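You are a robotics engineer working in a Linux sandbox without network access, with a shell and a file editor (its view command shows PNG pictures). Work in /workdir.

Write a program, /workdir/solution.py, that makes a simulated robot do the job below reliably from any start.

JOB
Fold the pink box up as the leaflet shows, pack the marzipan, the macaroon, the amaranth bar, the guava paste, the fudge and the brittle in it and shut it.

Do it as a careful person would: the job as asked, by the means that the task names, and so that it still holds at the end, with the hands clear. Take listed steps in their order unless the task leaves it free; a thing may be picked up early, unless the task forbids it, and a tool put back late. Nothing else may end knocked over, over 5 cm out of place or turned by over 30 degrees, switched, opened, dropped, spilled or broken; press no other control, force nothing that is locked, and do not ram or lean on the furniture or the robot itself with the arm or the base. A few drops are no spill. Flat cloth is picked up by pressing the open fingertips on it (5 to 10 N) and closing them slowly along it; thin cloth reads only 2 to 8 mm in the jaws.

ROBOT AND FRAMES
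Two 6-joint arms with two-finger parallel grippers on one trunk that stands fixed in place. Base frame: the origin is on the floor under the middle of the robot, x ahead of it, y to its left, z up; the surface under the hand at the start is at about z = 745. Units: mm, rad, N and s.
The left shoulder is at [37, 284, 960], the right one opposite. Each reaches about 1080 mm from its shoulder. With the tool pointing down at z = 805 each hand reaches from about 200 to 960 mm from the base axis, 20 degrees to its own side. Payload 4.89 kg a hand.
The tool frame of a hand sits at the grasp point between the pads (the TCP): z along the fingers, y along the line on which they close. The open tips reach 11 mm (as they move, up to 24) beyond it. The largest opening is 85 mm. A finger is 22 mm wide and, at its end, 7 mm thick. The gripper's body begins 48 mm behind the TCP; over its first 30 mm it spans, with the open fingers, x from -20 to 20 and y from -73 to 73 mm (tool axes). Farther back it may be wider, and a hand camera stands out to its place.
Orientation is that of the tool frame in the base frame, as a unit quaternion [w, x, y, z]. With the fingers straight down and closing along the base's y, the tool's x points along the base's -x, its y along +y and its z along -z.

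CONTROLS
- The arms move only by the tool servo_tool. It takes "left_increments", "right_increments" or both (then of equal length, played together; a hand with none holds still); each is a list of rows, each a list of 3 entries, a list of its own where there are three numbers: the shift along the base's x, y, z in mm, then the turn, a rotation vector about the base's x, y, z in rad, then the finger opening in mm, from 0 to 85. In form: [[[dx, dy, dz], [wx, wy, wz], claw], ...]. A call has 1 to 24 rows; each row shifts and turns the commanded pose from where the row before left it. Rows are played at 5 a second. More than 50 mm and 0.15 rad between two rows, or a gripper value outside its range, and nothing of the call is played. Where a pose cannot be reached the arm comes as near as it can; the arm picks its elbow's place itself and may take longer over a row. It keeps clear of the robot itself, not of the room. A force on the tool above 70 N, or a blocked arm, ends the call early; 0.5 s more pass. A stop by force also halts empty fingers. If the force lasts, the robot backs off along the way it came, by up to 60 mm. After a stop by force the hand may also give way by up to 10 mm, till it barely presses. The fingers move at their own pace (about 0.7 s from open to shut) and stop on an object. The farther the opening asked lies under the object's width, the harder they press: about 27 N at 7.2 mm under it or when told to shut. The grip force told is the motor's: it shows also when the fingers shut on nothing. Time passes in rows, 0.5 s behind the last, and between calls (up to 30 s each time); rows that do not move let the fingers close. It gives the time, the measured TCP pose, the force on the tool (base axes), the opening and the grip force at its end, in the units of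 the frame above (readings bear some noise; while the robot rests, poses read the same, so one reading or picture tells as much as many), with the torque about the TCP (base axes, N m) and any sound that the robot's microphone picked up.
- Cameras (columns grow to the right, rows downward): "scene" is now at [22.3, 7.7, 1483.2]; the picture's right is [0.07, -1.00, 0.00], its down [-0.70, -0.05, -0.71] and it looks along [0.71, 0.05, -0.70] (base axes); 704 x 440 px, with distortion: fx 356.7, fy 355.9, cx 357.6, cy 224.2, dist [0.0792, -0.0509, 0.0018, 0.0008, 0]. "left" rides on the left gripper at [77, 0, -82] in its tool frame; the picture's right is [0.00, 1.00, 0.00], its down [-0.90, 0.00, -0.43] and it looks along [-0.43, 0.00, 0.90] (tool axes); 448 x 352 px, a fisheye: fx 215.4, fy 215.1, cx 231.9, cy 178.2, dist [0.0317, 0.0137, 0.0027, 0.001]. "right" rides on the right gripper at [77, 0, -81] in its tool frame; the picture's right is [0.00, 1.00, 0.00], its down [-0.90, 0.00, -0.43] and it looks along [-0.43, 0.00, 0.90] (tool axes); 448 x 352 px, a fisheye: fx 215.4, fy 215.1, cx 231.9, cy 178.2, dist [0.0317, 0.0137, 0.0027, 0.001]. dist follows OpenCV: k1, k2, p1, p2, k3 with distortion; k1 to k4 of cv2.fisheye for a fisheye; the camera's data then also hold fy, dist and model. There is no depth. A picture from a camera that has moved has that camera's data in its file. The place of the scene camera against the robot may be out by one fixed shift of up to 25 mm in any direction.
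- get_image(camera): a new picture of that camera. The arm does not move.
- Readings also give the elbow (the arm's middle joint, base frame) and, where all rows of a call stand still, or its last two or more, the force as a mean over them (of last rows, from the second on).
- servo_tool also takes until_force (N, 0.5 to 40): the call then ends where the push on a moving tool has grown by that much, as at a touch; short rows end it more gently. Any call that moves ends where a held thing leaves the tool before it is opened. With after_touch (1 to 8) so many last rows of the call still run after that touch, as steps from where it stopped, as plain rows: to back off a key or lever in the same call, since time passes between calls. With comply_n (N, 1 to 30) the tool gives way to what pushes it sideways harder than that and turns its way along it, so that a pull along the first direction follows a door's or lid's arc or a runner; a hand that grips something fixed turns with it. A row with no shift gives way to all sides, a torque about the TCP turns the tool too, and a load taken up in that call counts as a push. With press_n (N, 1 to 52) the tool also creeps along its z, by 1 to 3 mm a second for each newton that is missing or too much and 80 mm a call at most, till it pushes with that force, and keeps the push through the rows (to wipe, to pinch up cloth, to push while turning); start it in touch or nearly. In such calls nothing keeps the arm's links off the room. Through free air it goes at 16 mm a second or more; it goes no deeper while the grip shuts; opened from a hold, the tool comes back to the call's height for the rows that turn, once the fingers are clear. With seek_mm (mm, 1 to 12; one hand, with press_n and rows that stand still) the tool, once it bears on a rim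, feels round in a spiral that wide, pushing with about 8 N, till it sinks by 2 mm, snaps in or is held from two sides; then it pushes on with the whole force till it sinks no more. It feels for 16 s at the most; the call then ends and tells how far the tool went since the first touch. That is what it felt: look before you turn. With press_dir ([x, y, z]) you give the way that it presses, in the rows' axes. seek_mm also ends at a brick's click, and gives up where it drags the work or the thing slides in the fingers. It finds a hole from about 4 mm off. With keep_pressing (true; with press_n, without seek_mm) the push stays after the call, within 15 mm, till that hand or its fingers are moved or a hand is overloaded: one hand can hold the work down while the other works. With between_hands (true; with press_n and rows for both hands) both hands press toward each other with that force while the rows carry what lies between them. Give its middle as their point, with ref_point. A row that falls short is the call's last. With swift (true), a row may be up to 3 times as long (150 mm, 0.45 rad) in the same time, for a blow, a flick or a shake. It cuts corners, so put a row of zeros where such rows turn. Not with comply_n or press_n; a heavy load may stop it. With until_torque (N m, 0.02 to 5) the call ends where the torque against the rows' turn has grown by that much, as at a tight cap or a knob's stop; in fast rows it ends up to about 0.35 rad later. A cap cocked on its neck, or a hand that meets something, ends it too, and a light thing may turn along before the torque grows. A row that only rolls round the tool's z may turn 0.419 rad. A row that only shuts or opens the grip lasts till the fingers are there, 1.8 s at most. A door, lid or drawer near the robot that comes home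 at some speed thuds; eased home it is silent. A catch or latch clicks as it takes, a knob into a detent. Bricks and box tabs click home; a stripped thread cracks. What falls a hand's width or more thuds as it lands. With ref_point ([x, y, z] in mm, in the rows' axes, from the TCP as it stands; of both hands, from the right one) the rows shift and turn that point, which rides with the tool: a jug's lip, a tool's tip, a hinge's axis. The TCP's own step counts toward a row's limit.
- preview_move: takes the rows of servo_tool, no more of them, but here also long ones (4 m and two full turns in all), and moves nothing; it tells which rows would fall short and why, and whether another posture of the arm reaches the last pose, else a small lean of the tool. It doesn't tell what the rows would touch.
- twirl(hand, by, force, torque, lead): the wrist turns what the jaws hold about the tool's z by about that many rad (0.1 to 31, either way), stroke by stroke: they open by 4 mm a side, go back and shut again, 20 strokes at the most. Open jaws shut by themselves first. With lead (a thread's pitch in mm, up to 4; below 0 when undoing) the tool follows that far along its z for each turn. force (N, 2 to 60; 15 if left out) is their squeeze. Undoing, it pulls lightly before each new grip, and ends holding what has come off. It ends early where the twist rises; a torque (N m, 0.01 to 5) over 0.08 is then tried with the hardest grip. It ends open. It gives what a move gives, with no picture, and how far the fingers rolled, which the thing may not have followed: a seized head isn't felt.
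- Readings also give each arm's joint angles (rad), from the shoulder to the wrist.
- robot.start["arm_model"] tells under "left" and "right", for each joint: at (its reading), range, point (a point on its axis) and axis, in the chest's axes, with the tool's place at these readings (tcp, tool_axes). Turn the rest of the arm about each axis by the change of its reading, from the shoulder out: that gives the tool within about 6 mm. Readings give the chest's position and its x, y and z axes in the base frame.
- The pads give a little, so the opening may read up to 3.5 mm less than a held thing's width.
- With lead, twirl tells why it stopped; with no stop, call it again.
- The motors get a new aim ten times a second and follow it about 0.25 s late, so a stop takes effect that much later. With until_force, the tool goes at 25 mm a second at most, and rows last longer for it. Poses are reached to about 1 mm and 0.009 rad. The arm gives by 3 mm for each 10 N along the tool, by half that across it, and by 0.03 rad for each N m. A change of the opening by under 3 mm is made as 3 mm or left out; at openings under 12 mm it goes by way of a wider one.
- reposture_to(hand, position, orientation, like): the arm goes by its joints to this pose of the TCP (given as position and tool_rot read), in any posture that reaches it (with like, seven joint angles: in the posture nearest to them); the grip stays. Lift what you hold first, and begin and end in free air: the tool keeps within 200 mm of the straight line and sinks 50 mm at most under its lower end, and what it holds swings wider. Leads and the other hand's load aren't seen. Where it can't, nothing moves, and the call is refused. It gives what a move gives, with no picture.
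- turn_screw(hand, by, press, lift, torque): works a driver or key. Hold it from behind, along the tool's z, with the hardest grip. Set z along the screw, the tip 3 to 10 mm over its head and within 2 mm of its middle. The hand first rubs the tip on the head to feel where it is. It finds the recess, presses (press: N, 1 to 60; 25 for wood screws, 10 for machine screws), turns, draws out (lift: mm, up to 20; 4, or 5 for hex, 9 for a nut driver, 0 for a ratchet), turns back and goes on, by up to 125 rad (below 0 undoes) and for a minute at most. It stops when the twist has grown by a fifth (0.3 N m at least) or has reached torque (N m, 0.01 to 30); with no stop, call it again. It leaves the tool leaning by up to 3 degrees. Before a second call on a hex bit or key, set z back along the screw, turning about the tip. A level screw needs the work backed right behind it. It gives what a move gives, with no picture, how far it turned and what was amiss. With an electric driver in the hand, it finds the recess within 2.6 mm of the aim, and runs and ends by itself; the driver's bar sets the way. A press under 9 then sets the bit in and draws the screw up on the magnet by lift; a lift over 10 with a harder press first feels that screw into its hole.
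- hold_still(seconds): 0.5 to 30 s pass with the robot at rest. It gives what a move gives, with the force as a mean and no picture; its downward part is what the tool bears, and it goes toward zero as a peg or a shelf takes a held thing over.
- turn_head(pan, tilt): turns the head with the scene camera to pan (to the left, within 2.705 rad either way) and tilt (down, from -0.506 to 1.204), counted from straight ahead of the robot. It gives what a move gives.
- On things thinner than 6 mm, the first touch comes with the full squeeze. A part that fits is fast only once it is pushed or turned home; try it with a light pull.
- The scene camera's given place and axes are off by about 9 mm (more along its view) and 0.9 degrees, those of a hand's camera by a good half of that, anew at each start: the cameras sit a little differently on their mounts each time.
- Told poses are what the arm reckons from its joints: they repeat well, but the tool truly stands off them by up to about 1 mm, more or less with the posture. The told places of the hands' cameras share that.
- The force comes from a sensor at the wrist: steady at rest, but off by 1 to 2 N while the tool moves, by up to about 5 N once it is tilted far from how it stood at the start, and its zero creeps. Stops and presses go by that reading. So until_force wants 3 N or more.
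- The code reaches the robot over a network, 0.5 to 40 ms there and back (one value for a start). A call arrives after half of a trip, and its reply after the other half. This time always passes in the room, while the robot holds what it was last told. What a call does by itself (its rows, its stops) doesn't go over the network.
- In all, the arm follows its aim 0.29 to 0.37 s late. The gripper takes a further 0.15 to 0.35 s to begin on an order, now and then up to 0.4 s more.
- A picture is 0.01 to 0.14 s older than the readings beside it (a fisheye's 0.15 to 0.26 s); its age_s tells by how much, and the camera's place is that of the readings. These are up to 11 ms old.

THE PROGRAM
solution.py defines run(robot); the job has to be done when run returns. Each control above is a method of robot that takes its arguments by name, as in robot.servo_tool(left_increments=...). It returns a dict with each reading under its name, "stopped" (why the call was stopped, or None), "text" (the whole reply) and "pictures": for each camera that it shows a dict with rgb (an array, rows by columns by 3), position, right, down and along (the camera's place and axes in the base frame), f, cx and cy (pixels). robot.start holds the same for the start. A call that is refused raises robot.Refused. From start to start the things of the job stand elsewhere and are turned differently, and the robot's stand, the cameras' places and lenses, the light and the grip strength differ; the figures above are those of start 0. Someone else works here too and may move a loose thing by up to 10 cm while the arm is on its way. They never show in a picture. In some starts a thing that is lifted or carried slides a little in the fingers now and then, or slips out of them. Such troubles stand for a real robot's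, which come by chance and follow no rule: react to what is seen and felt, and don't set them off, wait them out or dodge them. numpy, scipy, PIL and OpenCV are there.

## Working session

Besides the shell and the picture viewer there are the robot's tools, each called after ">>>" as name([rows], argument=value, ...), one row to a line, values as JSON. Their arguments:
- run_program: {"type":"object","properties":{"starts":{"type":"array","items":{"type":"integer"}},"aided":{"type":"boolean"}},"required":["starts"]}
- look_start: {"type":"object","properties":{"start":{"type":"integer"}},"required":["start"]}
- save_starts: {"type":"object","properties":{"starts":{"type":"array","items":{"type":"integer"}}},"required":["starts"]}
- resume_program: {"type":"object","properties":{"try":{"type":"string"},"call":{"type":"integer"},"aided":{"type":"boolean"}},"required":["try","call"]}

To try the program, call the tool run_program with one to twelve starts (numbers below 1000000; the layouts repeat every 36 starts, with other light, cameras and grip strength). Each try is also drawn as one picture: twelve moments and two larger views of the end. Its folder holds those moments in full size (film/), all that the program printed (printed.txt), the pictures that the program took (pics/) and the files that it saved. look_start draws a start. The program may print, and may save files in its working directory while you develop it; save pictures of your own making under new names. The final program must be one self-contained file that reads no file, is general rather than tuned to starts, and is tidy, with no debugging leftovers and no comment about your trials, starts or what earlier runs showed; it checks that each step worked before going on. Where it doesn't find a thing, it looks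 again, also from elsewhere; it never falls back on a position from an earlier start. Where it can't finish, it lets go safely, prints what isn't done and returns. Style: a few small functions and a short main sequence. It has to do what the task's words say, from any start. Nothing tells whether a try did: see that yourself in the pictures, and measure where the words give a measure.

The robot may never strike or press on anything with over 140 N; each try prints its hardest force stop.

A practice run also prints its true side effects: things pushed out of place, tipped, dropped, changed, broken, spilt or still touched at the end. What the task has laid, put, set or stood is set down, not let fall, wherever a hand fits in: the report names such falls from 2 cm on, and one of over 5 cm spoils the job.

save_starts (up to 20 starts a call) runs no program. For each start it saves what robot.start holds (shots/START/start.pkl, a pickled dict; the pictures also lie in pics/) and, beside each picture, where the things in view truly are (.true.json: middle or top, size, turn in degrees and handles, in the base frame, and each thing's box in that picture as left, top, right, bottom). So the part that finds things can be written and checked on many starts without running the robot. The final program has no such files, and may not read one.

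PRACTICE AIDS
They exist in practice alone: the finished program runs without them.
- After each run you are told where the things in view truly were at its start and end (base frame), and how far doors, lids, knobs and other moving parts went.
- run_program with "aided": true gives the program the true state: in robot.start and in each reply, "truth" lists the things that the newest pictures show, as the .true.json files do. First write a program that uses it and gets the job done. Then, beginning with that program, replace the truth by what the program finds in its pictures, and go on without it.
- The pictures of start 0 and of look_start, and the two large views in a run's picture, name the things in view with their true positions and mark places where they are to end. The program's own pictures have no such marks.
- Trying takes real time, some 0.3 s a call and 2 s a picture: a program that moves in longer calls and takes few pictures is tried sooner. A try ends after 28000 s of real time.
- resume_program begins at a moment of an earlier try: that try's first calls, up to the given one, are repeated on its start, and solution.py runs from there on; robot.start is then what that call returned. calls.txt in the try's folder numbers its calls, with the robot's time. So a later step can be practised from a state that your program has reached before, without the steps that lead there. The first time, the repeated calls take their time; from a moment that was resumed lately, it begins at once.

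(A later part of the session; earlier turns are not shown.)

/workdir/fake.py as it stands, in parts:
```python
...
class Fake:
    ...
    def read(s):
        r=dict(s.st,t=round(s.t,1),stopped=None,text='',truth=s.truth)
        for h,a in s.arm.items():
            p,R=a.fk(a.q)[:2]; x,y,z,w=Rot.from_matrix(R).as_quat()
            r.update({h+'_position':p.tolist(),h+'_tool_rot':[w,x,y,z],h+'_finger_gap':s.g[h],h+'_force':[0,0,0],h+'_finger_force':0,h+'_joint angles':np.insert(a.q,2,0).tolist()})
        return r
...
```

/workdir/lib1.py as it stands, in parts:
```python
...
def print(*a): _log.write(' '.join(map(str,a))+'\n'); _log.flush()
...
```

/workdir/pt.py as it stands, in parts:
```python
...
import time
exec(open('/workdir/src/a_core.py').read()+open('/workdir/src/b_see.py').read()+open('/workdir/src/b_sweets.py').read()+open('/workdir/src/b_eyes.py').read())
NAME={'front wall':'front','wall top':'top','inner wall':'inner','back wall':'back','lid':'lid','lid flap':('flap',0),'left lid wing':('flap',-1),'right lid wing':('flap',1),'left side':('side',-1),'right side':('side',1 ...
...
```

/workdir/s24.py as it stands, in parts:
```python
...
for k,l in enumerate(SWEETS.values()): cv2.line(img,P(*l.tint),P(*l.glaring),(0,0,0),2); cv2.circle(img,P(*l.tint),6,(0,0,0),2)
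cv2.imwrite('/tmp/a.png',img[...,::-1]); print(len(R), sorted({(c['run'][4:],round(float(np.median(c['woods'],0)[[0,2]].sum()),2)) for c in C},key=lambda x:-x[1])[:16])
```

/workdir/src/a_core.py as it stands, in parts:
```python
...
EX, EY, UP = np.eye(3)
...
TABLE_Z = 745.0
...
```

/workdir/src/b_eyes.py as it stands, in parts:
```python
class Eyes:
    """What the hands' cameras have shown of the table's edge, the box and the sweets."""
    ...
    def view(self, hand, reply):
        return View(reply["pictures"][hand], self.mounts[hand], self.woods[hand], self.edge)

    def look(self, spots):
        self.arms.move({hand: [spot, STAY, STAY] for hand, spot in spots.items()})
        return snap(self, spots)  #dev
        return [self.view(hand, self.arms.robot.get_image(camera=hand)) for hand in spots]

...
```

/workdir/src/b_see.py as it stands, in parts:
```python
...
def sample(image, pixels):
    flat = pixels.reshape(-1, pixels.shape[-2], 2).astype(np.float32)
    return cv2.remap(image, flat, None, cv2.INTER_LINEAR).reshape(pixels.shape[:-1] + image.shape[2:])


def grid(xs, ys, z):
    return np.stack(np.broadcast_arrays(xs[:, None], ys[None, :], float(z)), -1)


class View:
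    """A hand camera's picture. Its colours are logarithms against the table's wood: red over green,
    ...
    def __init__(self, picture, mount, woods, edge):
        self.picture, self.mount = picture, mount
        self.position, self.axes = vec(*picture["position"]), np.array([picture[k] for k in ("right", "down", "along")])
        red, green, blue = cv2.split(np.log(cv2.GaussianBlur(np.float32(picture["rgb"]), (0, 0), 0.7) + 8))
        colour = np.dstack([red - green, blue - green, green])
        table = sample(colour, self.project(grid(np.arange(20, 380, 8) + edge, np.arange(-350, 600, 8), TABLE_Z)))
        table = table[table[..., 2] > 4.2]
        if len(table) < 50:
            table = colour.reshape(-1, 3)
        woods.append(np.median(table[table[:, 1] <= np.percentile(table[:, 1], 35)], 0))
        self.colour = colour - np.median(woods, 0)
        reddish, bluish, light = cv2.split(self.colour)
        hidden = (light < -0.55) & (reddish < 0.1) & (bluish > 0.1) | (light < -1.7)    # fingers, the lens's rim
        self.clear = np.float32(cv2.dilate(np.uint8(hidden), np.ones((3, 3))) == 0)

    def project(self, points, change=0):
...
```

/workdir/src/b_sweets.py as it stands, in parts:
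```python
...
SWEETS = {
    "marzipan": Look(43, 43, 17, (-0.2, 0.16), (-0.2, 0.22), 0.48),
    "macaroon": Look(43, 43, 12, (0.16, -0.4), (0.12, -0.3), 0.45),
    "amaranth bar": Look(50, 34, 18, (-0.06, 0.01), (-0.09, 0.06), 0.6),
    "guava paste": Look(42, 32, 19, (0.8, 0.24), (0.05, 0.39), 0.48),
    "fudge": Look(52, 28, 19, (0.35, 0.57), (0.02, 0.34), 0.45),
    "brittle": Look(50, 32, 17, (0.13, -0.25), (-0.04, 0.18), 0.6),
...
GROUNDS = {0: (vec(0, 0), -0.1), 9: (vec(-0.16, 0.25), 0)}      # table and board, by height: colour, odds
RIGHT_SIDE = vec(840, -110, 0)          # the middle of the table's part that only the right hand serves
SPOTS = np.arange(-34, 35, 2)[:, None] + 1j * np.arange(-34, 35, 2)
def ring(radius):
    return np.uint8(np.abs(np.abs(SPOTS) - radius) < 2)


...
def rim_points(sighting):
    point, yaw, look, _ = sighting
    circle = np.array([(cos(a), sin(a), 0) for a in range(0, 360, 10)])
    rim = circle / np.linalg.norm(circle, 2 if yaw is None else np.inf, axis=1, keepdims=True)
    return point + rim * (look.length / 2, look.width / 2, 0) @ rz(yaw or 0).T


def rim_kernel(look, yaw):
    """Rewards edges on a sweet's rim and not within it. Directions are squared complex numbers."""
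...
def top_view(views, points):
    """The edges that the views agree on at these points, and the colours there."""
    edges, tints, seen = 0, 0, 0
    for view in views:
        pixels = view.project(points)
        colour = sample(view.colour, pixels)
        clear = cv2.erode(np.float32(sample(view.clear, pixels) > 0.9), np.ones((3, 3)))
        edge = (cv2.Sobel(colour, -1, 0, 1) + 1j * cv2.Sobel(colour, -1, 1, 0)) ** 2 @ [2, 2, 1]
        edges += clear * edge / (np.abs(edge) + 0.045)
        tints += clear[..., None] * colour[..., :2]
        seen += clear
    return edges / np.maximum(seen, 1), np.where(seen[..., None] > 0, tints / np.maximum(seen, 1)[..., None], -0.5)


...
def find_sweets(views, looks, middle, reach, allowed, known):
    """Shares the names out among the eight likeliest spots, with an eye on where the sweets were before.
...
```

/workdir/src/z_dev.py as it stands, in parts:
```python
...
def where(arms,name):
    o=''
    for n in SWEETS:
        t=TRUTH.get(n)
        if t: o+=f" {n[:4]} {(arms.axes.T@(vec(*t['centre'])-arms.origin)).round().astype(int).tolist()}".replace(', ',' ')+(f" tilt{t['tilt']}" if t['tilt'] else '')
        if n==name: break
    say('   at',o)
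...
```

```bash
cd /workdir; python s5.py 2>&1 | cut -c1-330 > /tmp/before.txt; cp src/b_sweets.py src/old_b_sweets_041.txt; cp src/b_see.py src/old_b_see_041.txt
python - <<'E'
import re
p='/workdir/src/b_see.py'; s=open(p).read()
s=s.replace("""        self.colour = colour - np.median(woods, 0)
""","""        wood = np.median(woods, 0)
        self.colour = colour - wood
        self.cast = np.clip((wood[0] + wood[2] - 5.42) / 0.13, 0, 1) * (wood[:2] - (0.17, -0.26))
""")
s=s.replace("""    gathers how the wood has looked to that camera.\"\"\"""","""    gathers how the wood has looked to that camera. The cast is the wood's own change of tint in glare.\"\"\"""")
open(p,'w').write(s)
p='/workdir/src/b_sweets.py'; s=open(p).read()
s=s.replace("tints += clear[..., None] * colour[..., :2]","tints += clear[..., None] * (colour[..., :2] + view.cast)")
s=s.replace("(-0.2, 0.16), (-0.2, 0.22), 0.48","(-0.2, 0.16), (-0.18, 0.25), 0.48")
s=s.replace("(0.16, -0.4), (0.12, -0.3), 0.45","(0.16, -0.4), (-0.05, -0.27), 0.45")
s=s.replace("(-0.06, 0.01), (-0.09, 0.06), 0.6","(-0.06, 0.01), (-0.17, 0.13), 0.6")
s=s.replace("(0.35, 0.57), (0.02, 0.34), 0.45","(0.35, 0.57), (-0.03, 0.4), 0.45")
open(p,'w').write(s)
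E
python s5.py 2>&1 | cut -c1-330 > /tmp/after.txt; cat /tmp/before.txt; echo; cat /tmp/after.txt
```

```text
survey
  marz 47 min [0.09 0.09 0.12] emax 18.6 yaw 0 missed [('11', 4.2), ('403', 4.1)] WRONG []
  maca 47 min [0.05 0.15 0.32] emax 17.0 yaw 0 missed [] WRONG []
  amar 47 min [0.03 0.16 0.16] emax 13.0 yaw 6 missed [('11', 4.2), ('28', 3.9), ('403', 4.1), ('9', 4.2)] WRONG []
  guav 47 min [0.   0.07 0.13] emax 12.7 yaw 7 missed [] WRONG []
  fudg 47 min [0.15 0.21 0.27] emax 13.0 yaw 6 missed [('403', 4.1)] WRONG []
  brit 47 min [0.05 0.07 0.08] emax 12.0 yaw 6 missed [] WRONG [(0.23, 95, '43', 4.1), (0.04, 195, '11', 4.2)]
stock
  marz 47 min [0.11 0.13 0.19] emax 6.3 yaw 0 missed [('11', 58.6), ('403', 59.9)] WRONG []
  maca 47 min [0.11 0.14 0.22] emax 11.0 yaw 0 missed [('403', 59.9)] WRONG []
  amar 47 min [0.01 0.02 0.05] emax 7.0 yaw 6 missed [('11', 58.6), ('28', 52.4), ('306', 68.3), ('403', 59.9), ('9', 58.9)] WRONG []
  guav 47 min [0.12 0.12 0.15] emax 7.3 yaw 6 missed [('11', 58.6), ('403', 59.9)] WRONG []
  fudg 47 min [0.01 0.2  0.22] emax 7.1 yaw 5 missed [('11', 58.6), ('403', 59.9)] WRONG [(0.25, 26, '40', 61.0)]
  brit 47 min [0.06 0.1  0.13] emax 12.0 yaw 7 missed [('71', 59.5), ('11', 58.6), ('403', 59.9)] WRONG [(0.15, 32, '43', 46.3)]
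close
  marz 63 min [0.17 0.19 0.19] emax 6.3 yaw 0 missed [('11', 411.9), ('403', 418.1)] WRONG [(0.13, 57, '61', 570.1), (0.09, 139, '63', 468.2), (0.06, 103, '63', 528.3), (0.03, 225, '60', 684.9), (0.01, 205, '60', 728.2)]
  maca 57 min [0.13 0.24 0.26] emax 4.0 yaw 0 missed [] WRONG []
  amar 74 min [0.04 0.08 0.15] emax 14.5 yaw 6 missed [('59', 567.2), ('60', 489.2), ('60', 522.0), ('63', 498.3), ('403', 464.0)] WRONG [(0.05, 26, '28', 476.2)]
  guav 77 min [0.01 0.05 0.09] emax 17.9 yaw 86 missed [('54', 545.3), ('54', 556.5), ('54', 567.4), ('59', 756.0), ('54', 639.7)] WRONG [(0.42, 24, '54', 526.5), (0.17, 87, '76', 556.6), (0.11, 88, '71', 664.2), (0.06, 25, '71', 588.5), (0.05, 91, '66', 594.0)]
  fudg 49 min [0.25 0.28 0.35] emax 4.9 yaw 5 missed [] WRONG [(0.54, 24, '71', 726.8), (0.53, 24, '40', 436.6), (0.51, 23, '56', 519.2), (0.49, 200, '69', 740.7), (0.48, 31, '61', 769.6)]
  brit 49 min [0.02 0.04 0.08] emax 17.5 yaw 6 missed [('60', 684.9), ('11', 529.4), ('403', 566.3)] WRONG [(0.28, 33, '40', 481.1), (0.28, 33, '40', 462.1), (0.23, 34, '43', 512.5), (0.2, 33, '56', 438.9), (0.2, 32, '39', 433.5)]

survey
  marz 47 min [0.15 0.18 0.18] emax 13.5 yaw 0 missed [] WRONG [(0.15, 59, '11', 4.2), (0.02, 123, '403', 4.1)]
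  maca 47 min [0.23 0.28 0.37] emax 15.0 yaw 0 missed [] WRONG []
  amar 47 min [0.07 0.1  0.23] emax 13.0 yaw 6 missed [('9', 4.2)] WRONG [(0.16, 107, '11', 4.2), (0.08, 172, '403', 4.1)]
  guav 47 min [0.13 0.17 0.2 ] emax 12.7 yaw 7 missed [] WRONG []
  fudg 47 min [0.26 0.27 0.32] emax 13.0 yaw 6 missed [('403', 4.1)] WRONG []
  brit 47 min [0.07 0.08 0.08] emax 21.0 yaw 6 missed [('11', 4.2)] WRONG [(0.22, 95, '43', 4.1), (0.11, 36, '403', 4.1)]
stock
  marz 47 min [0.05 0.14 0.17] emax 21.1 yaw 0 missed [] WRONG []
  maca 47 min [0.11 0.21 0.24] emax 9.1 yaw 0 missed [] WRONG []
  amar 47 min [0.04 0.04 0.04] emax 7.0 yaw 6 missed [('11', 58.6), ('403', 59.9)] WRONG []
  guav 47 min [0.02 0.11 0.12] emax 7.3 yaw 6 missed [] WRONG []
  fudg 47 min [0.01 0.14 0.18] emax 7.1 yaw 5 missed [('403', 59.9)] WRONG []
  brit 47 min [0.06 0.12 0.13] emax 12.0 yaw 7 missed [('71', 59.5), ('11', 58.6), ('403', 59.9)] WRONG [(0.12, 32, '43', 46.3)]
close
  marz 63 min [0.11 0.16 0.2 ] emax 6.3 yaw 0 missed [] WRONG [(0.13, 57, '61', 570.1), (0.09, 139, '63', 468.2), (0.07, 103, '63', 528.3), (0.03, 225, '60', 684.9), (0.03, 205, '60', 728.2)]
  maca 57 min [0.22 0.26 0.29] emax 5.0 yaw 0 missed [] WRONG []
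  amar 74 min [0.04 0.14 0.15] emax 14.5 yaw 6 missed [('59', 567.2), ('60', 489.2), ('60', 522.0), ('63', 498.3)] WRONG [(0.22, 33, '11', 411.9), (0.17, 34, '56', 418.9), (0.16, 34, '403', 418.1), (0.09, 34, '403', 441.4), (0.09, 33, '11', 432.7)]
  guav 77 min [0.01 0.01 0.05] emax 17.9 yaw 86 missed [('54', 545.3), ('54', 556.5), ('54', 567.4), ('59', 756.0), ('54', 639.7)] WRONG [(0.42, 24, '54', 526.5), (0.18, 87, '76', 556.6), (0.11, 88, '71', 664.2), (0.06, 25, '71', 588.5), (0.05, 91, '66', 594.0)]
  fudg 49 min [0.25 0.35 0.36] emax 4.9 yaw 5 missed [] WRONG [(0.53, 24, '71', 726.8), (0.53, 24, '40', 436.6), (0.51, 23, '56', 519.2), (0.48, 31, '61', 769.6), (0.48, 26, '11', 453.8)]
  brit 49 min [0.02 0.04 0.07] emax 17.5 yaw 6 missed [('60', 684.9)] WRONG [(0.3, 34, '403', 490.4), (0.29, 106, '39', 455.0), (0.29, 33, '40', 481.1), (0.28, 33, '40', 462.1), (0.25, 36, '403', 418.1)]
```

```bash
cd /workdir; cat > s25.py <<'E'
import sys
exec(open('/workdir/s5.py').read().split("if __name__")[0])
if __name__=='__main__':
    C=[c for c in C if c['run'][9:] in ('403','11','9','28','306','2','416')]
    with Pool(2) as P: O=P.map(one,C)
    for o,c in zip(O,C):
        print(c['run'],c['kind'],c['t'],' '.join(('*' if c['kind']=='close' and x[1]<30 else '')+f"{x[0][:4]}:"+('--' if x[2] is None else f"{x[3]:.2f}/e{x[2]:.0f}/y{x[4]:.0f}") for x in o if c['kind']!='close' or x[1]<110 or x[2] is not None))
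E
python s25.py
```

```text
041_start11 survey 4.2 marz:0.15/e59/y0 maca:0.41/e8/y0 amar:0.16/e107/y-3 guav:0.33/e5/y-1 fudg:0.33/e4/y-4 brit:--
041_start11 stock 58.6 marz:0.14/e21/y0 maca:0.24/e6/y0 amar:-- guav:0.02/e4/y-1 fudg:0.14/e4/y-4 brit:--
041_start11 close 411.9 *marz:0.16/e3/y0 maca:0.48/e3/y0 amar:0.22/e33/y7 guav:0.41/e5/y-1 fudg:0.27/e30/y6 brit:0.15/e35/y-3
041_start11 close 432.7 *maca:0.43/e3/y0 amar:0.09/e33/y7 guav:0.47/e4/y-1 brit:0.05/e32/y-3
041_start11 close 453.8 *amar:0.31/e1/y-3 guav:0.49/e4/y-1 fudg:0.48/e26/y6 brit:0.30/e4/y-3
041_start11 close 479.6 *guav:0.45/e1/y-1 fudg:0.38/e4/y-4 brit:0.32/e3/y-3
041_start11 close 506.7 *fudg:0.55/e1/y-4 brit:0.28/e2/y-3
041_start11 close 529.4 *brit:0.21/e2/y-3
041_start2 survey 4.2 marz:0.29/e5/y0 maca:0.53/e5/y0 amar:0.23/e4/y-1 guav:0.49/e4/y1 fudg:0.62/e4/y-2 brit:0.52/e5/y-1
041_start2 stock 56.0 marz:0.28/e2/y0 maca:0.38/e2/y0 amar:0.09/e3/y-1 guav:0.33/e1/y1 fudg:0.41/e4/y-2 brit:0.32/e1/y-1
041_start2 close 429.5 *marz:0.35/e2/y0 maca:0.60/e3/y0 amar:0.45/e1/y-1 guav:--
041_start2 close 452.8 *maca:0.64/e3/y0 amar:0.28/e1/y-1 guav:0.57/e2/y1
041_start2 close 473.9 *amar:0.43/e2/y-1 guav:0.38/e3/y1 fudg:0.52/e2/y-2 brit:0.50/e3/y-1
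041_start2 close 499.7 *guav:0.48/e0/y1 fudg:0.40/e4/y-2 brit:0.32/e4/y-1
041_start2 close 527.4 *fudg:0.67/e1/y-2 brit:0.45/e4/y-1
041_start2 close 551.8 *brit:0.37/e2/y-1
041_start28 survey 3.9 marz:0.18/e4/y0 maca:0.47/e4/y0 amar:0.07/e4/y4 guav:0.53/e3/y-4 fudg:0.51/e2/y3 brit:0.47/e3/y4
041_start28 stock 52.4 marz:0.24/e4/y0 maca:0.38/e3/y0 amar:0.04/e3/y4 guav:0.41/e1/y6 fudg:0.39/e3/y3 brit:0.31/e3/y4
041_start28 close 432.1 *marz:0.20/e0/y0 maca:0.58/e1/y0 amar:0.29/e2/y4 guav:0.23/e4/y-4
041_start28 close 453.6 *maca:0.65/e3/y0 amar:0.16/e3/y4 guav:0.47/e5/y-4 fudg:0.42/e24/y83
041_start28 close 476.2 *amar:0.07/e26/y-6 guav:0.46/e2/y-4 fudg:0.64/e2/y3 brit:0.43/e3/y4
041_start28 close 503.3 *guav:0.51/e2/y-4 fudg:0.55/e3/y3 brit:0.47/e3/y4
041_start28 close 530.6 *fudg:0.52/e3/y3 brit:0.45/e3/y4
041_start28 close 555.7 *brit:0.42/e0/y4
041_start306 survey 4.0 marz:0.36/e8/y0 maca:0.28/e15/y0 amar:0.10/e10/y-4 guav:0.20/e7/y-2 fudg:0.50/e10/y-5 brit:0.08/e7/y-4
041_start306 stock 68.3 marz:0.31/e4/y0 maca:0.21/e9/y0 amar:0.04/e2/y-4 guav:0.25/e7/y-2 fudg:0.38/e2/y-5 brit:0.12/e7/y-4
041_start306 close 435.3 *marz:0.35/e1/y0 maca:0.48/e5/y0 amar:0.17/e2/y-4 guav:0.32/e1/y-2 brit:0.00/e71/y-4
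041_start306 close 458.8 *maca:0.29/e3/y0 amar:-- guav:0.45/e1/y-2 brit:0.00/e177/y-4
041_start306 close 480.4 *amar:0.14/e1/y-4 guav:0.40/e3/y-2 fudg:0.42/e1/y-5 brit:0.17/e2/y-4
041_start306 close 506.3 *guav:0.54/e1/y-2 fudg:0.40/e1/y5 brit:0.22/e1/y-4
041_start306 close 530.3 *fudg:0.51/e2/y-5 brit:0.05/e143/y-4
041_start306 close 552.8 *brit:0.20/e1/y-4
041_start403 survey 4.1 marz:0.02/e123/y0 maca:0.23/e6/y0 amar:0.08/e172/y-1 guav:0.39/e8/y1 fudg:-- brit:0.11/e36/y-1
041_start403 stock 59.9 marz:0.05/e18/y0 maca:0.11/e2/y0 amar:-- guav:0.11/e4/y1 fudg:-- brit:--
041_start403 close 418.1 *marz:0.11/e1/y0 maca:0.25/e2/y0 amar:0.16/e34/y-1 guav:0.42/e6/y1 fudg:0.16/e28/y8 brit:0.25/e36/y-11
041_start403 close 441.4 *maca:0.22/e3/y0 amar:0.09/e34/y9 guav:0.43/e17/y1 brit:0.14/e35/y-1
041_start403 close 464.0 *amar:0.02/e127/y-11 guav:0.46/e5/y1 fudg:0.16/e23/y-2 brit:0.22/e33/y-1
041_start403 close 490.4 *guav:0.51/e2/y1 fudg:0.08/e24/y8 brit:0.30/e34/y-1
041_start403 close 516.1 *guav:0.51/e3/y2 fudg:0.37/e22/y-2 brit:0.11/e34/y-11
041_start403 close 542.4 *fudg:0.38/e1/y-2 brit:0.11/e91/y-1
041_start403 close 566.3 *brit:0.43/e3/y-1
041_start416 survey 3.9 marz:0.64/e4/y0 maca:0.55/e1/y0 amar:0.29/e3/y-4 guav:0.48/e3/y-2 fudg:0.46/e6/y-5 brit:0.13/e4/y-4
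041_start416 stock 46.0 marz:0.53/e1/y0 maca:0.37/e4/y0 amar:0.16/e1/y-4 guav:0.27/e1/y-2 fudg:0.21/e2/y-5 brit:0.06/e2/y-4
041_start416 close 409.3 *marz:0.60/e0/y0 maca:0.59/e2/y0 amar:0.37/e3/y-4 guav:0.44/e4/y-2 fudg:0.27/e28/y5 brit:0.04/e132/y-4
041_start416 close 432.4 *maca:0.56/e3/y0 amar:0.29/e4/y-5 guav:0.44/e5/y-3 fudg:0.33/e22/y4 brit:0.13/e37/y-5
041_start416 close 454.4 *amar:0.40/e0/y-4 guav:0.45/e3/y-2 fudg:0.50/e3/y5 brit:0.31/e4/y-4
041_start416 close 479.2 *guav:0.44/e0/y-2 fudg:0.43/e4/y5 brit:0.33/e16/y-4
041_start416 close 504.3 *fudg:0.56/e2/y4 brit:0.37/e2/y-5
041_start416 close 527.8 *brit:0.20/e1/y-5
041_start9 survey 4.2 marz:0.46/e5/y0 maca:0.50/e0/y0 amar:-- guav:0.33/e3/y-3 fudg:0.26/e7/y-6 brit:0.07/e8/y-5
041_start9 stock 58.9 marz:0.44/e2/y0 maca:0.51/e2/y0 amar:0.04/e1/y-5 guav:0.33/e2/y-3 fudg:0.32/e2/y4 brit:0.15/e2/y-5
041_start9 close 411.6 *marz:0.36/e2/y0 maca:0.59/e3/y0 amar:0.26/e2/y5 guav:0.43/e4/y-3 fudg:0.36/e29/y4
041_start9 close 427.5 *marz:0.49/e3/y0 maca:0.59/e1/y0 amar:0.26/e3/y-5 guav:0.37/e4/y-3 fudg:0.45/e27/y4 brit:0.15/e29/y-5
041_start9 close 449.6 *maca:0.60/e3/y0 amar:0.26/e4/y-5 guav:0.36/e6/y-3 fudg:0.39/e29/y14 brit:0.05/e31/y-5
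041_start9 close 471.5 *amar:0.35/e0/y5 guav:0.44/e1/y-3 fudg:0.53/e2/y4 brit:0.27/e2/y5
041_start9 close 496.0 *guav:0.38/e2/y-3 fudg:0.45/e4/y4 brit:0.30/e2/y5
041_start9 close 525.5 *fudg:0.54/e2/y4 brit:0.34/e1/y-5
041_start9 close 547.3 *brit:0.20/e3/y-5
```

```bash
cd /workdir; cat > s26.py <<'E'
import sys
sel=[a.split('@') for a in sys.argv[1:] if '@' in a]; sys.argv=[a for a in sys.argv if '@' not in a]
exec(open('/workdir/s5.py').read().split("if __name__")[0])
rows=[]
for r,t in sel:
    c=[c for c in C if c['run'][9:]==r and abs(c['t']-float(t))<0.2][0]
    vs=[View({**p,'rgb':cv2.imdecode(p['rgb'],1)},c['mount'],list(c['woods']),c['edge']) for p in c['pics']]
    e=Eyes.__new__(Eyes); e.place,e.folds,e.packed,e.edge=c['place'],c['folds'],c['packed'],c['edge']
    if c["kind"]!="close": c["middle"],c["reach"]=RIGHT_SIDE,260
    names=[n for n in SWEETS if n not in c['packed']]
    f=find_sweets(vs,{n:[SWEETS[n]] for n in names},c['middle'],c['reach'],e.open_ground,{})
    ims=[]
    for v in vs[-2:]:
        im=np.ascontiguousarray(v.picture['rgb'][...,::-1]); im=(255*(im/255.)**2.5).astype(np.uint8); im=cv2.resize(im,None,fx=1.5,fy=1.5)
        for n,s in f.items():
            px=v.project(rim_points(s)+UP*(TABLE_Z+s.look.height))*1.5
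            cv2.polylines(im,[np.int32(px)],True,(0,0,255),1); cv2.putText(im,n[:2],tuple(np.int32(px.mean(0))),0,0.4,(255,0,0))
        ims.append(im)
    rows.append(np.hstack(ims))
cv2.imwrite('/tmp/a.png',np.vstack(rows))
E
python s26.py 403@464.0 11@411.9 28@476.2
```

```text
(no output)
```

View /tmp/a.png

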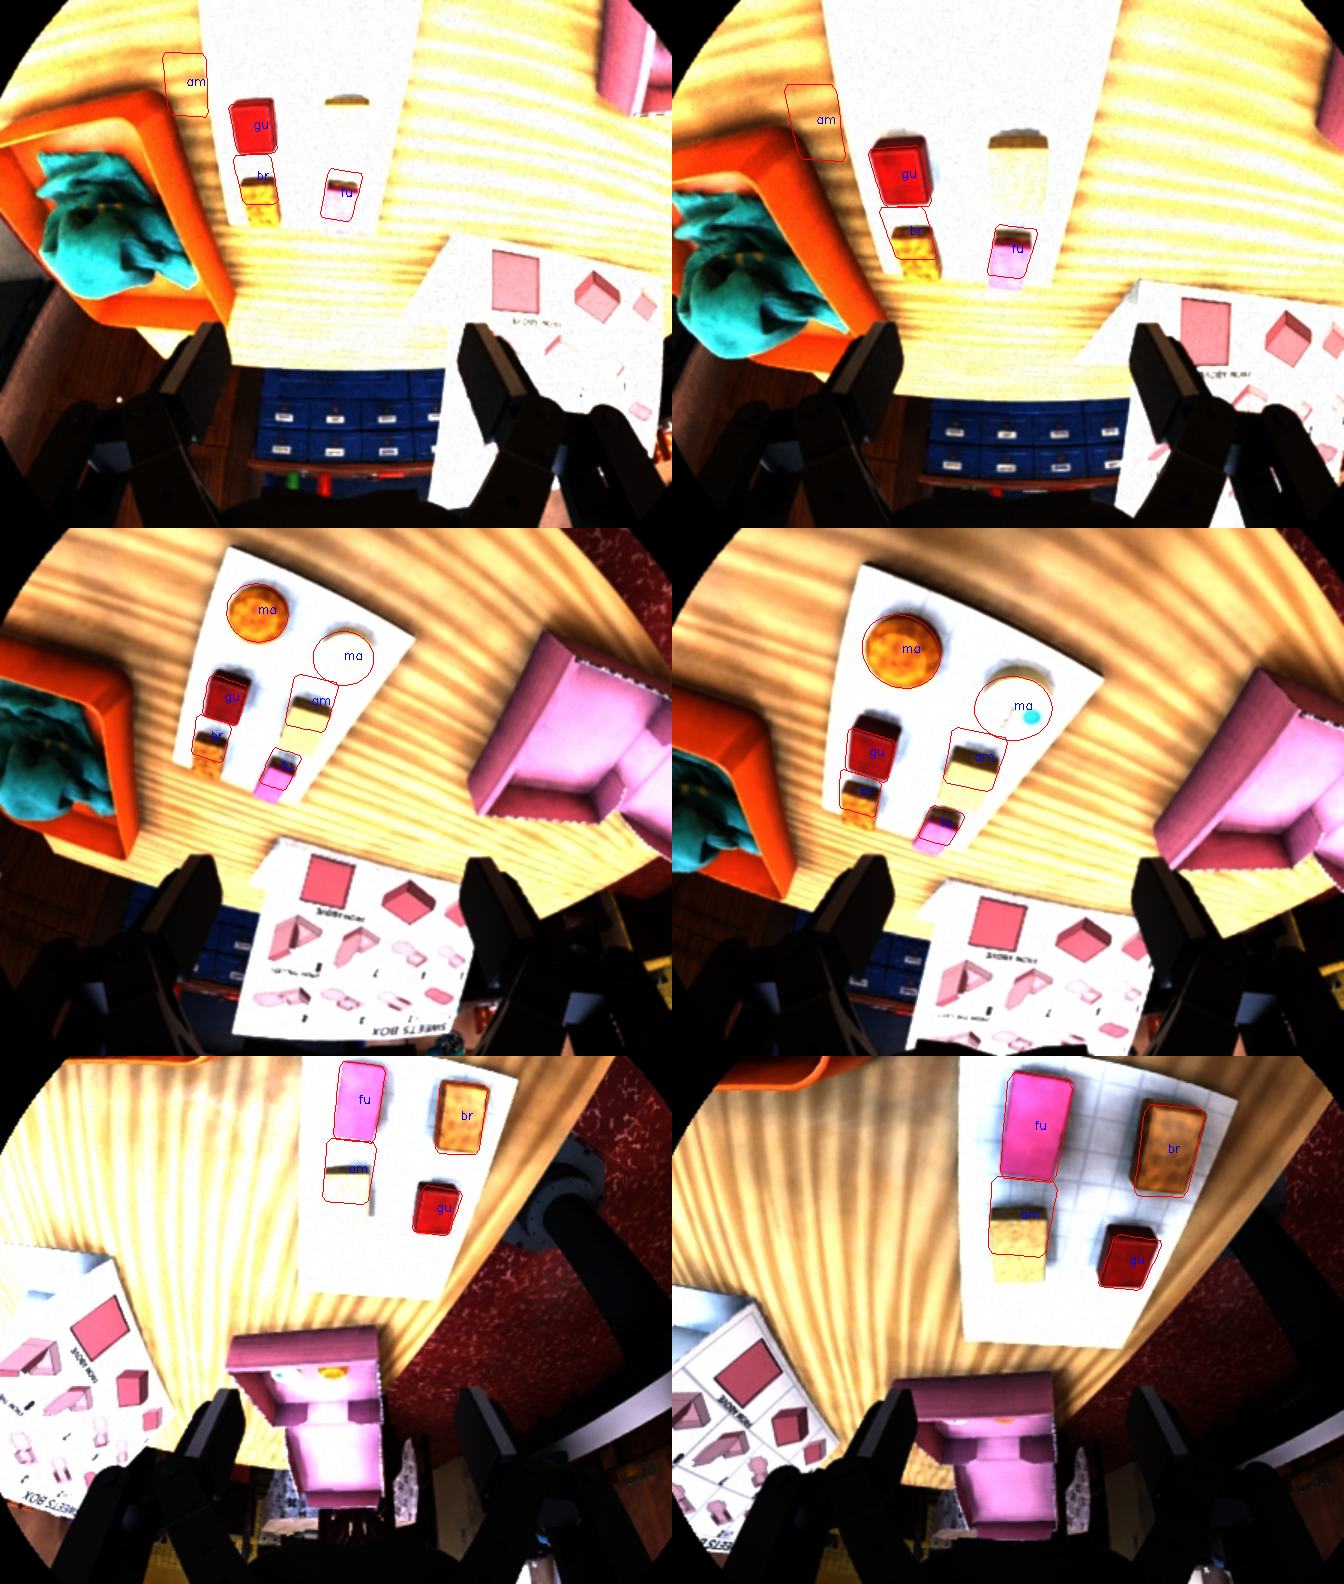

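```bash
cd /workdir; cat > s27.py <<'E'
import sys
exec(open('/workdir/s5.py').read().split("if __name__")[0])
if __name__=='__main__':
    with Pool(2) as P: O=P.map(one,C)
    for kind in ('survey','stock','close','neigh'):
        X=[(x,c) for o,c in zip(O,C) for x in o if (c['kind']==kind and (kind!='close' or x[1]<30)) or (kind=='neigh' and c['kind']=='close' and 30<x[1]<100)]
        lim={'survey':22,'stock':15,'close':7,'neigh':12}[kind]
        good=[x for x,c in X if x[2] is not None and x[2]<lim]
        f=lambda x,c:f"{c['run'][9:]}@{c['t']:.0f}{x[0][:4]}"
        print(kind,len(X),'good',len(good),'p2/p10 %.2f %.2f'%tuple(np.percentile([x[3] for x in good],[2,10])),'emean %.2f'%np.mean([x[2] for x in good]),
          '\n   missed',len([1 for x,c in X if x[2] is None]),' '.join([f(x,c) for x,c in X if x[2] is None][-12:]),
          '\n   wrong',len([1 for x,c in X if x[2] is not None and x[2]>=lim]),' '.join([f(x,c)+f"/{x[2]:.0f}/{x[3]:.2f}" for x,c in X if x[2] is not None and x[2]>=lim][-12:]))
E
cat > v1.py <<'E'
W_BLOWN=1; FOOT=0; CAP=1; REG=0
_vi=View.__init__
def _init(self,picture,*a):
    _vi(self,picture,*a)
    self.blown=np.float32(cv2.erode(cv2.GaussianBlur(np.float32(picture['rgb']),(0,0),0.7).min(-1),np.ones((5,5)))>235)
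View.__init__=_init
def top_view(views, points):
    edges, tints, seen, full = 0, 0, 0, 0
    for view in views:
        pixels = view.project(points)
        colour = sample(view.colour, pixels)
        clear = cv2.erode(np.float32(sample(view.clear, pixels) > 0.9), np.ones((3, 3)))
        clear = clear*(1-(1-W_BLOWN)*sample(view.blown,pixels))
        edge = (cv2.Sobel(colour, -1, 0, 1) + 1j * cv2.Sobel(colour, -1, 1, 0)) ** 2 @ [2, 2, 1]
        edges += clear * edge / (np.abs(edge) + 0.045)
        tints += clear[..., None] * (colour[..., :2] + view.cast)
        seen += clear
    return edges / np.maximum(seen, 1e-3), np.where(seen[..., None] > 0, tints / np.maximum(seen, 1e-3)[..., None], -0.5)
def inside(look,yaw):
    spot = SPOTS * np.exp(-1j * np.radians(yaw))
    off = np.abs(spot)-look.width/2 if look.length==look.width else np.maximum(np.abs(spot.real) - look.length / 2, np.abs(spot.imag) - look.width / 2)
    m=np.float32(off<-4); return m/m.sum()
def sweet_scores(views, looks, points):
    scores = {}
    for look, (foot, (below, odds)) in product(looks, GROUNDS.items()):
        edges, tints = top_view(views, points + UP * (TABLE_Z + foot + look.height - 1.5))
        backing = cv2.filter2D(np.exp(-((tints - below) ** 2).sum(-1) / 0.03), -1, ring(32) / ring(32).sum())
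        def unl(k):
            stray, whiter = cv2.blur(tints, (k, k)) - look.tint, np.subtract(look.glaring, look.tint)
            glare = np.clip(stray @ whiter / (whiter @ whiter), 0, 1)
            return ((stray - glare[..., None] * whiter) ** 2).sum(-1) / 0.06 + 0.15 * glare ** 2
        likely = odds + 0.3 * backing - (1-FOOT)*unl(9) - look.least_score
        per=-FOOT*np.minimum(unl(3),CAP)
        if REG and look is not SWEETS['marzipan']: per=per-REG*np.exp(-((tints - GROUNDS[9][0]) ** 2).sum(-1) / 0.006)
        if look is SWEETS["marzipan"]:
            red = cv2.blur(tints[..., 0], (3, 3))
            likely += 0.25 * cv2.dilate(np.clip((cv2.erode(red, ring(10)) - red) / 0.12, 0, 1), ring(9))
        for yaw in range(0, 180, 10) if look.length > look.width else [None]:
            scores[foot, yaw, look] = fftconvolve(edges, rim_kernel(look, yaw or 0), "same").real + likely+(cv2.filter2D(per,-1,inside(look,yaw or 0)) if FOOT or REG else 0)
    return scores
E
time python s27.py | cut -c1-330; for o in "W_BLOWN=0.3" "W_BLOWN=0.3;FOOT=1" ; do echo "== $o"; python s27.py "exec(open('v1.py').read())" "$o" | cut -c1-330; done
```

```text
survey 282 good 273 p2/p10 0.12 0.25 emean 6.20 
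   missed 3 11@4brit 403@4fudg 9@4amar 
   wrong 6 43@4brit/95/0.22 11@4marz/59/0.15 11@4amar/107/0.16 403@4marz/123/0.02 403@4amar/172/0.08 403@4brit/36/0.11
stock 282 good 273 p2/p10 0.05 0.18 emean 3.29 
   missed 6 71@60brit 11@59amar 11@59brit 403@60amar 403@60fudg 403@60brit 
   wrong 3 43@46brit/32/0.12 11@59marz/21/0.14 403@60marz/18/0.05
close 369 good 344 p2/p10 0.11 0.22 emean 1.72 
   missed 14 54@567guav 59@567amar 59@756guav 60@489amar 60@522amar 60@685brit 63@498amar 54@640guav 54@661guav 66@655guav 66@718guav 69@741guav 
   wrong 11 56@519guav/18/0.21 59@463amar/14/0.17 59@463guav/13/0.20 60@728brit/17/0.17 61@723brit/32/0.03 61@840guav/9/0.05 62@884guav/15/0.30 63@609brit/18/0.04 66@685guav/18/0.01 28@476amar/26/0.07 403@464amar/127/0.02
neigh 400 good 375 p2/p10 0.19 0.28 emean 2.61 
   missed 5 59@539guav 59@567guav 59@617guav 59@644guav 60@489guav 
   wrong 20 40@495fudg/21/0.50 63@498brit/20/0.10 11@412amar/33/0.22 11@454fudg/26/0.48 306@530brit/143/0.05 403@418amar/34/0.16 403@441guav/17/0.43 403@464fudg/23/0.16 403@490brit/34/0.30 403@516fudg/22/0.37 403@542brit/91/0.11 416@479brit/16/0.33
== W_BLOWN=0.3
survey 282 good 275 p2/p10 0.12 0.25 emean 6.21 
   missed 1 403@4fudg 
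   wrong 6 43@4brit/95/0.22 11@4marz/28/0.16 11@4amar/118/0.15 403@4marz/121/0.01 403@4amar/172/0.08 403@4brit/36/0.12
stock 282 good 273 p2/p10 0.07 0.18 emean 3.30 
   missed 5 11@59brit 306@68amar 403@60marz 403@60amar 403@60brit 
   wrong 4 43@46brit/32/0.12 11@59marz/21/0.19 11@59amar/101/0.04 403@60fudg/29/0.05
close 369 good 344 p2/p10 0.11 0.23 emean 1.71 
   missed 14 54@567guav 59@567amar 59@756guav 60@489amar 60@522amar 60@685brit 63@498amar 54@640guav 54@661guav 66@655guav 66@718guav 69@741guav 
   wrong 11 56@519guav/18/0.21 59@463amar/14/0.17 59@463guav/13/0.20 60@728brit/17/0.17 61@723brit/32/0.03 61@840guav/9/0.05 62@884guav/15/0.30 63@609brit/18/0.04 66@685guav/18/0.01 11@412marz/7/0.18 403@464amar/127/0.03
neigh 400 good 376 p2/p10 0.17 0.28 emean 2.62 
   missed 5 59@539guav 59@567guav 59@617guav 59@644guav 60@489guav 
   wrong 19 40@461guav/19/0.42 40@495fudg/21/0.50 63@498brit/20/0.10 11@412amar/33/0.22 11@454fudg/26/0.49 403@418amar/35/0.17 403@441guav/17/0.43 403@464fudg/21/0.23 403@490brit/34/0.31 403@516fudg/22/0.41 403@542brit/91/0.11 416@479brit/16/0.33
== W_BLOWN=0.3;FOOT=1
Still running in the background as job /tmp/bash_jobs.1000/fc2bfeffe273 (pid 12114).
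real	2m44.389s
user	5m11.709s
sys	0m5.293s
```

```bash
cd /workdir; tail -13 /tmp/bash_jobs.1000/fc2bfeffe273/stdout; for o in "W_BLOWN=0.3;REG=0.3" "W_BLOWN=0.3;REG=0.3;FOOT=0.5" ; do echo "== $o"; python s27.py "exec(open('v1.py').read())" "$o" | cut -c1-330; done
```

```text
== W_BLOWN=0.3;FOOT=1
survey 282 good 274 p2/p10 0.11 0.25 emean 6.18 
   missed 4 11@4brit 403@4marz 403@4fudg 403@4brit 
   wrong 4 43@4brit/95/0.21 11@4marz/59/0.18 11@4amar/107/0.15 403@4amar/172/0.07
stock 282 good 272 p2/p10 0.09 0.18 emean 3.34 
   missed 8 63@60fudg 71@60brit 11@59brit 403@60marz 403@60maca 403@60amar 403@60fudg 403@60brit 
   wrong 2 11@59marz/19/0.10 11@59amar/101/0.00
close 369 good 354 p2/p10 0.10 0.21 emean 1.64 
   missed 12 59@463guav 59@539amar 59@567amar 60@489amar 60@522amar 60@685brit 61@723brit 61@840guav 63@498amar 66@655guav 66@718guav 69@719guav 
   wrong 3 59@463amar/14/0.17 11@412marz/7/0.13 403@464amar/127/0.01
neigh 400 good 386 p2/p10 0.15 0.27 emean 2.58 
   missed 6 59@463brit 59@539guav 59@567guav 60@489guav 76@928maca 403@464fudg 
   wrong 8 44@502brit/16/0.31 45@466brit/14/0.32 49@482brit/15/0.32 56@483brit/16/0.32 403@418amar/150/0.03 403@490brit/102/0.09 403@542brit/91/0.11 416@479brit/16/0.27
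== W_BLOWN=0.3;REG=0.3
survey 282 good 273 p2/p10 0.13 0.25 emean 6.20 
   missed 4 306@4amar 306@4brit 403@4fudg 403@4brit 
   wrong 5 43@4brit/95/0.22 11@4marz/28/0.16 11@4amar/118/0.13 403@4marz/121/0.01 403@4amar/87/0.08
stock 282 good 274 p2/p10 0.06 0.18 emean 3.34 
   missed 6 11@59brit 306@68amar 403@60marz 403@60amar 403@60fudg 403@60brit 
   wrong 2 11@59marz/21/0.19 11@59amar/101/0.04
close 369 good 345 p2/p10 0.10 0.22 emean 1.71 
   missed 14 54@567guav 59@567amar 59@756guav 60@489amar 60@522amar 60@685brit 63@498amar 54@640guav 54@661guav 66@655guav 66@718guav 69@741guav 
   wrong 10 59@463amar/14/0.17 59@463guav/13/0.19 60@728brit/17/0.17 61@723brit/32/0.03 61@840guav/9/0.05 62@884guav/15/0.30 63@609brit/16/0.04 66@685guav/18/0.01 11@412marz/7/0.18 403@464amar/127/0.03
neigh 400 good 377 p2/p10 0.18 0.28 emean 2.62 
   missed 5 59@539guav 59@567guav 59@617guav 59@644guav 60@489guav 
   wrong 18 40@461guav/19/0.42 40@495fudg/21/0.48 11@412amar/21/0.16 11@454fudg/22/0.47 306@530brit/143/0.05 403@418amar/145/0.06 403@441guav/17/0.43 403@464fudg/21/0.17 403@490brit/34/0.22 403@516fudg/22/0.39 403@542brit/91/0.11 416@479brit/16/0.33
== W_BLOWN=0.3;REG=0.3;FOOT=0.5
survey 282 good 273 p2/p10 0.13 0.25 emean 6.22 
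   missed 5 11@4brit 306@4brit 403@4marz 403@4fudg 403@4brit 
   wrong 4 43@4brit/95/0.21 11@4marz/59/0.17 11@4amar/107/0.15 403@4amar/172/0.07
stock 282 good 273 p2/p10 0.07 0.18 emean 3.31 
   missed 7 71@60brit 11@59brit 306@68amar 403@60marz 403@60amar 403@60fudg 403@60brit 
   wrong 2 11@59marz/21/0.14 11@59amar/101/0.02
close 369 good 352 p2/p10 0.10 0.21 emean 1.67 
   missed 13 59@463guav 59@567amar 59@756guav 60@489amar 60@522amar 60@685brit 61@840guav 63@498amar 54@640guav 66@655guav 66@718guav 69@719guav 
   wrong 4 59@463amar/14/0.17 61@723brit/32/0.01 11@412marz/7/0.15 403@464amar/127/0.02
neigh 400 good 384 p2/p10 0.15 0.27 emean 2.57 
   missed 4 59@539guav 59@567guav 59@644guav 60@489guav 
   wrong 12 44@490brit/17/0.25 44@502brit/16/0.33 45@466brit/14/0.32 49@482brit/15/0.34 56@483brit/16/0.33 306@530brit/143/0.05 403@418amar/145/0.04 403@464fudg/21/0.03 403@490brit/102/0.09 403@516fudg/22/0.27 403@542brit/91/0.11 416@479brit/16/0.30
```

```bash
cd /workdir; cat > s28.py <<'E'
import sys
exec(open('/workdir/s5.py').read().split("if __name__")[0])
for c in C:
    if c['run'][9:] not in ('403','11','306') : continue
    vs=[View({**p,'rgb':cv2.imdecode(p['rgb'],1)},c['mount'],list(c['woods']),c['edge']) for p in c['pics']]
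    o=''
    for n in SWEETS:
        if n in c['packed']: continue
        t,yaw=c['truth'][n]; look=SWEETS[n]
        if c['kind']=='close' and np.linalg.norm(t[:2]-c['middle'][:2])>30: continue
        st=np.arange(-50,51,2); pts=grid(t[0]+st,t[1]+st,0)
        edges,tints=top_view(vs,pts+UP*(TABLE_Z+9+look.height-1.5))
        rim=fftconvolve(edges,rim_kernel(look,yaw),'same').real
        sc=sweet_scores(vs,[look],pts); b=np.max(list(sc.values()),0)
        r=7 if c['kind']=='survey' else 3
        w=b[25-r:26+r,25-r:26+r]; i,j=np.add(np.unravel_index(w.argmax(),w.shape),25-r)
        backing = cv2.filter2D(np.exp(-((tints - GROUNDS[9][0]) ** 2).sum(-1) / 0.03), -1, ring(32) / ring(32).sum())
        o+=f" |{n[:4]} {b[i,j]:.2f} rim{rim[i,j]:.2f} bk{backing[i,j]:.2f} t{cv2.blur(tints,(9,9))[i,j].round(2)}"
    print(c['run'][9:],c['kind'],o)
E
python s28.py "exec(open('v1.py').read())" "W_BLOWN=0.3;FOOT=1"
```

```text
11 survey  |marz 0.07 rim0.22 bk0.99 t[-0.18  0.25] |maca 0.43 rim0.70 bk0.99 t[-0.02 -0.26] |amar -0.16 rim0.41 bk0.99 t[-0.17  0.21] |guav 0.37 rim0.63 bk0.99 t[0.35 0.31] |fudg 0.34 rim0.63 bk0.95 t[-0.01  0.42] |brit 0.01 rim0.48 bk0.86 t[-0.05 -0.04]
11 stock  |marz 0.03 rim0.20 bk0.90 t[-0.2   0.26] |maca 0.23 rim0.57 bk0.94 t[-0.05 -0.27] |amar -0.39 rim0.33 bk0.76 t[-0.09  0.22] |guav 0.03 rim0.47 bk0.66 t[0.14 0.33] |fudg 0.11 rim0.49 bk0.88 t[0.01 0.39] |brit -0.10 rim0.46 bk0.81 t[-0.03 -0.01]
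11 close  |marz 0.13 rim0.27 bk0.99 t[-0.17  0.26]
11 close  |maca 0.43 rim0.72 bk0.99 t[-0.03 -0.28]
11 close  |amar 0.29 rim0.76 bk0.88 t[-0.17  0.09]
11 close  |guav 0.42 rim0.72 bk0.89 t[0.31 0.38]
11 close  |fudg 0.56 rim0.89 bk0.73 t[0.26 0.59]
11 close  |brit 0.24 rim0.79 bk0.63 t[0.01 0.09]
306 survey  |marz 0.27 rim0.49 bk0.86 t[-0.17  0.24] |maca 0.25 rim0.74 bk0.99 t[-0.04 -0.16] |amar 0.10 rim0.58 bk0.98 t[-0.16  0.17] |guav 0.27 rim0.61 bk0.97 t[0.15 0.35] |fudg 0.50 rim0.81 bk0.98 t[0.06 0.47] |brit 0.08 rim0.63 bk0.99 t[-0.09  0.19]
306 stock  |marz 0.22 rim0.44 bk0.76 t[-0.17  0.24] |maca 0.09 rim0.65 bk0.82 t[-0.05 -0.16] |amar 0.04 rim0.56 bk0.96 t[-0.16  0.17] |guav 0.24 rim0.51 bk0.89 t[0.5 0.3] |fudg 0.34 rim0.70 bk0.74 t[0.07 0.48] |brit 0.10 rim0.53 bk0.95 t[-0.01  0.06]
306 close  |marz 0.31 rim0.54 bk0.83 t[-0.2   0.25]
306 close  |maca 0.36 rim0.73 bk0.96 t[-0.03 -0.19]
306 close  |amar 0.15 rim0.71 bk0.84 t[-0.17  0.15]
306 close  |guav 0.56 rim0.85 bk0.96 t[0.26 0.38]
306 close  |fudg 0.52 rim0.87 bk0.94 t[0.1 0.5]
306 close  |brit 0.19 rim0.77 bk0.85 t[-0.06  0.15]
403 survey  |marz -0.02 rim0.11 bk0.89 t[-0.18  0.26] |maca 0.19 rim0.76 bk0.99 t[-0.16 -0.26] |amar -0.43 rim-0.01 bk0.89 t[-0.17  0.26] |guav 0.39 rim0.64 bk0.99 t[0.39 0.29] |fudg -0.44 rim0.29 bk0.98 t[-0.16  0.27] |brit -0.44 rim0.56 bk0.84 t[-0.13 -0.18]
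403 stock  |marz -0.15 rim0.14 bk0.75 t[-0.08  0.17] |maca -0.02 rim0.54 bk0.83 t[-0.15 -0.29] |amar -0.34 rim0.39 bk0.81 t[-0.17  0.25] |guav 0.08 rim0.44 bk0.89 t[0.31 0.27] |fudg -0.45 rim0.36 bk0.83 t[-0.15  0.28] |brit -0.51 rim0.43 bk0.53 t[-0.09 -0.1 ]
403 close  |marz 0.08 rim0.21 bk0.99 t[-0.19  0.26]
403 close  |maca 0.12 rim0.73 bk0.99 t[-0.09 -0.38]
403 close  |amar -0.36 rim0.29 bk0.90 t[-0.17  0.23]
403 close  |guav 0.51 rim0.73 bk0.99 t[0.49 0.32]
403 close  |guav 0.50 rim0.75 bk0.96 t[0.48 0.32]
403 close  |fudg 0.39 rim0.82 bk0.75 t[-0.05  0.38]
403 close  |brit 0.43 rim0.83 bk0.77 t[ 0.07 -0.1 ]
```

```bash
cd /workdir; for o in "FOOT=1" "FOOT=1;CAP=0.6" ; do echo "== $o"; python s27.py "exec(open('v1.py').read())" "$o" | cut -c1-330; done
```

```text
== FOOT=1
survey 282 good 272 p2/p10 0.11 0.25 emean 6.17 
   missed 5 11@4brit 403@4marz 403@4fudg 403@4brit 9@4brit 
   wrong 5 43@4brit/95/0.21 11@4marz/59/0.17 11@4amar/107/0.16 403@4amar/172/0.07 9@4amar/100/0.05
stock 282 good 271 p2/p10 0.08 0.18 emean 3.34 
   missed 8 63@60fudg 71@60brit 11@59amar 11@59brit 403@60amar 403@60fudg 403@60brit 9@59brit 
   wrong 3 11@59marz/19/0.11 403@60marz/19/0.06 9@59amar/103/0.17
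close 369 good 354 p2/p10 0.09 0.21 emean 1.63 
   missed 12 59@463guav 59@539amar 59@567amar 60@489amar 60@522amar 60@685brit 61@723brit 61@840guav 63@498amar 66@655guav 66@718guav 69@719guav 
   wrong 3 59@463amar/14/0.17 11@412marz/7/0.13 403@464amar/127/0.00
neigh 400 good 385 p2/p10 0.15 0.27 emean 2.58 
   missed 6 59@463brit 59@539guav 59@567guav 60@489guav 76@928maca 403@464fudg 
   wrong 9 44@502brit/16/0.31 45@466brit/14/0.32 49@482brit/15/0.32 56@483brit/16/0.32 306@530brit/143/0.04 403@418amar/150/0.03 403@490brit/102/0.09 403@542brit/91/0.11 416@479brit/16/0.27
== FOOT=1;CAP=0.6
survey 282 good 272 p2/p10 0.12 0.25 emean 6.17 
   missed 5 11@4brit 403@4marz 403@4fudg 403@4brit 9@4brit 
   wrong 5 43@4brit/95/0.21 11@4marz/59/0.17 11@4amar/107/0.16 403@4amar/172/0.07 9@4amar/100/0.05
stock 282 good 271 p2/p10 0.08 0.18 emean 3.34 
   missed 8 63@60fudg 71@60brit 11@59amar 11@59brit 403@60amar 403@60fudg 403@60brit 9@59brit 
   wrong 3 11@59marz/19/0.11 403@60marz/19/0.06 9@59amar/103/0.17
close 369 good 353 p2/p10 0.10 0.21 emean 1.63 
   missed 13 59@539amar 59@567amar 59@756guav 60@489amar 60@522amar 60@685brit 61@723brit 61@840guav 63@498amar 66@655guav 66@718guav 69@719guav 
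   wrong 3 59@463amar/14/0.17 11@412marz/7/0.14 403@464amar/127/0.00
neigh 400 good 385 p2/p10 0.16 0.27 emean 2.57 
   missed 6 59@539guav 59@567guav 59@644guav 60@489guav 76@928maca 403@464fudg 
   wrong 9 44@502brit/16/0.32 45@466brit/14/0.32 49@482brit/15/0.33 56@483brit/16/0.32 306@530brit/143/0.04 403@418amar/150/0.03 403@490brit/102/0.09 403@542brit/91/0.11 416@479brit/16/0.28
```

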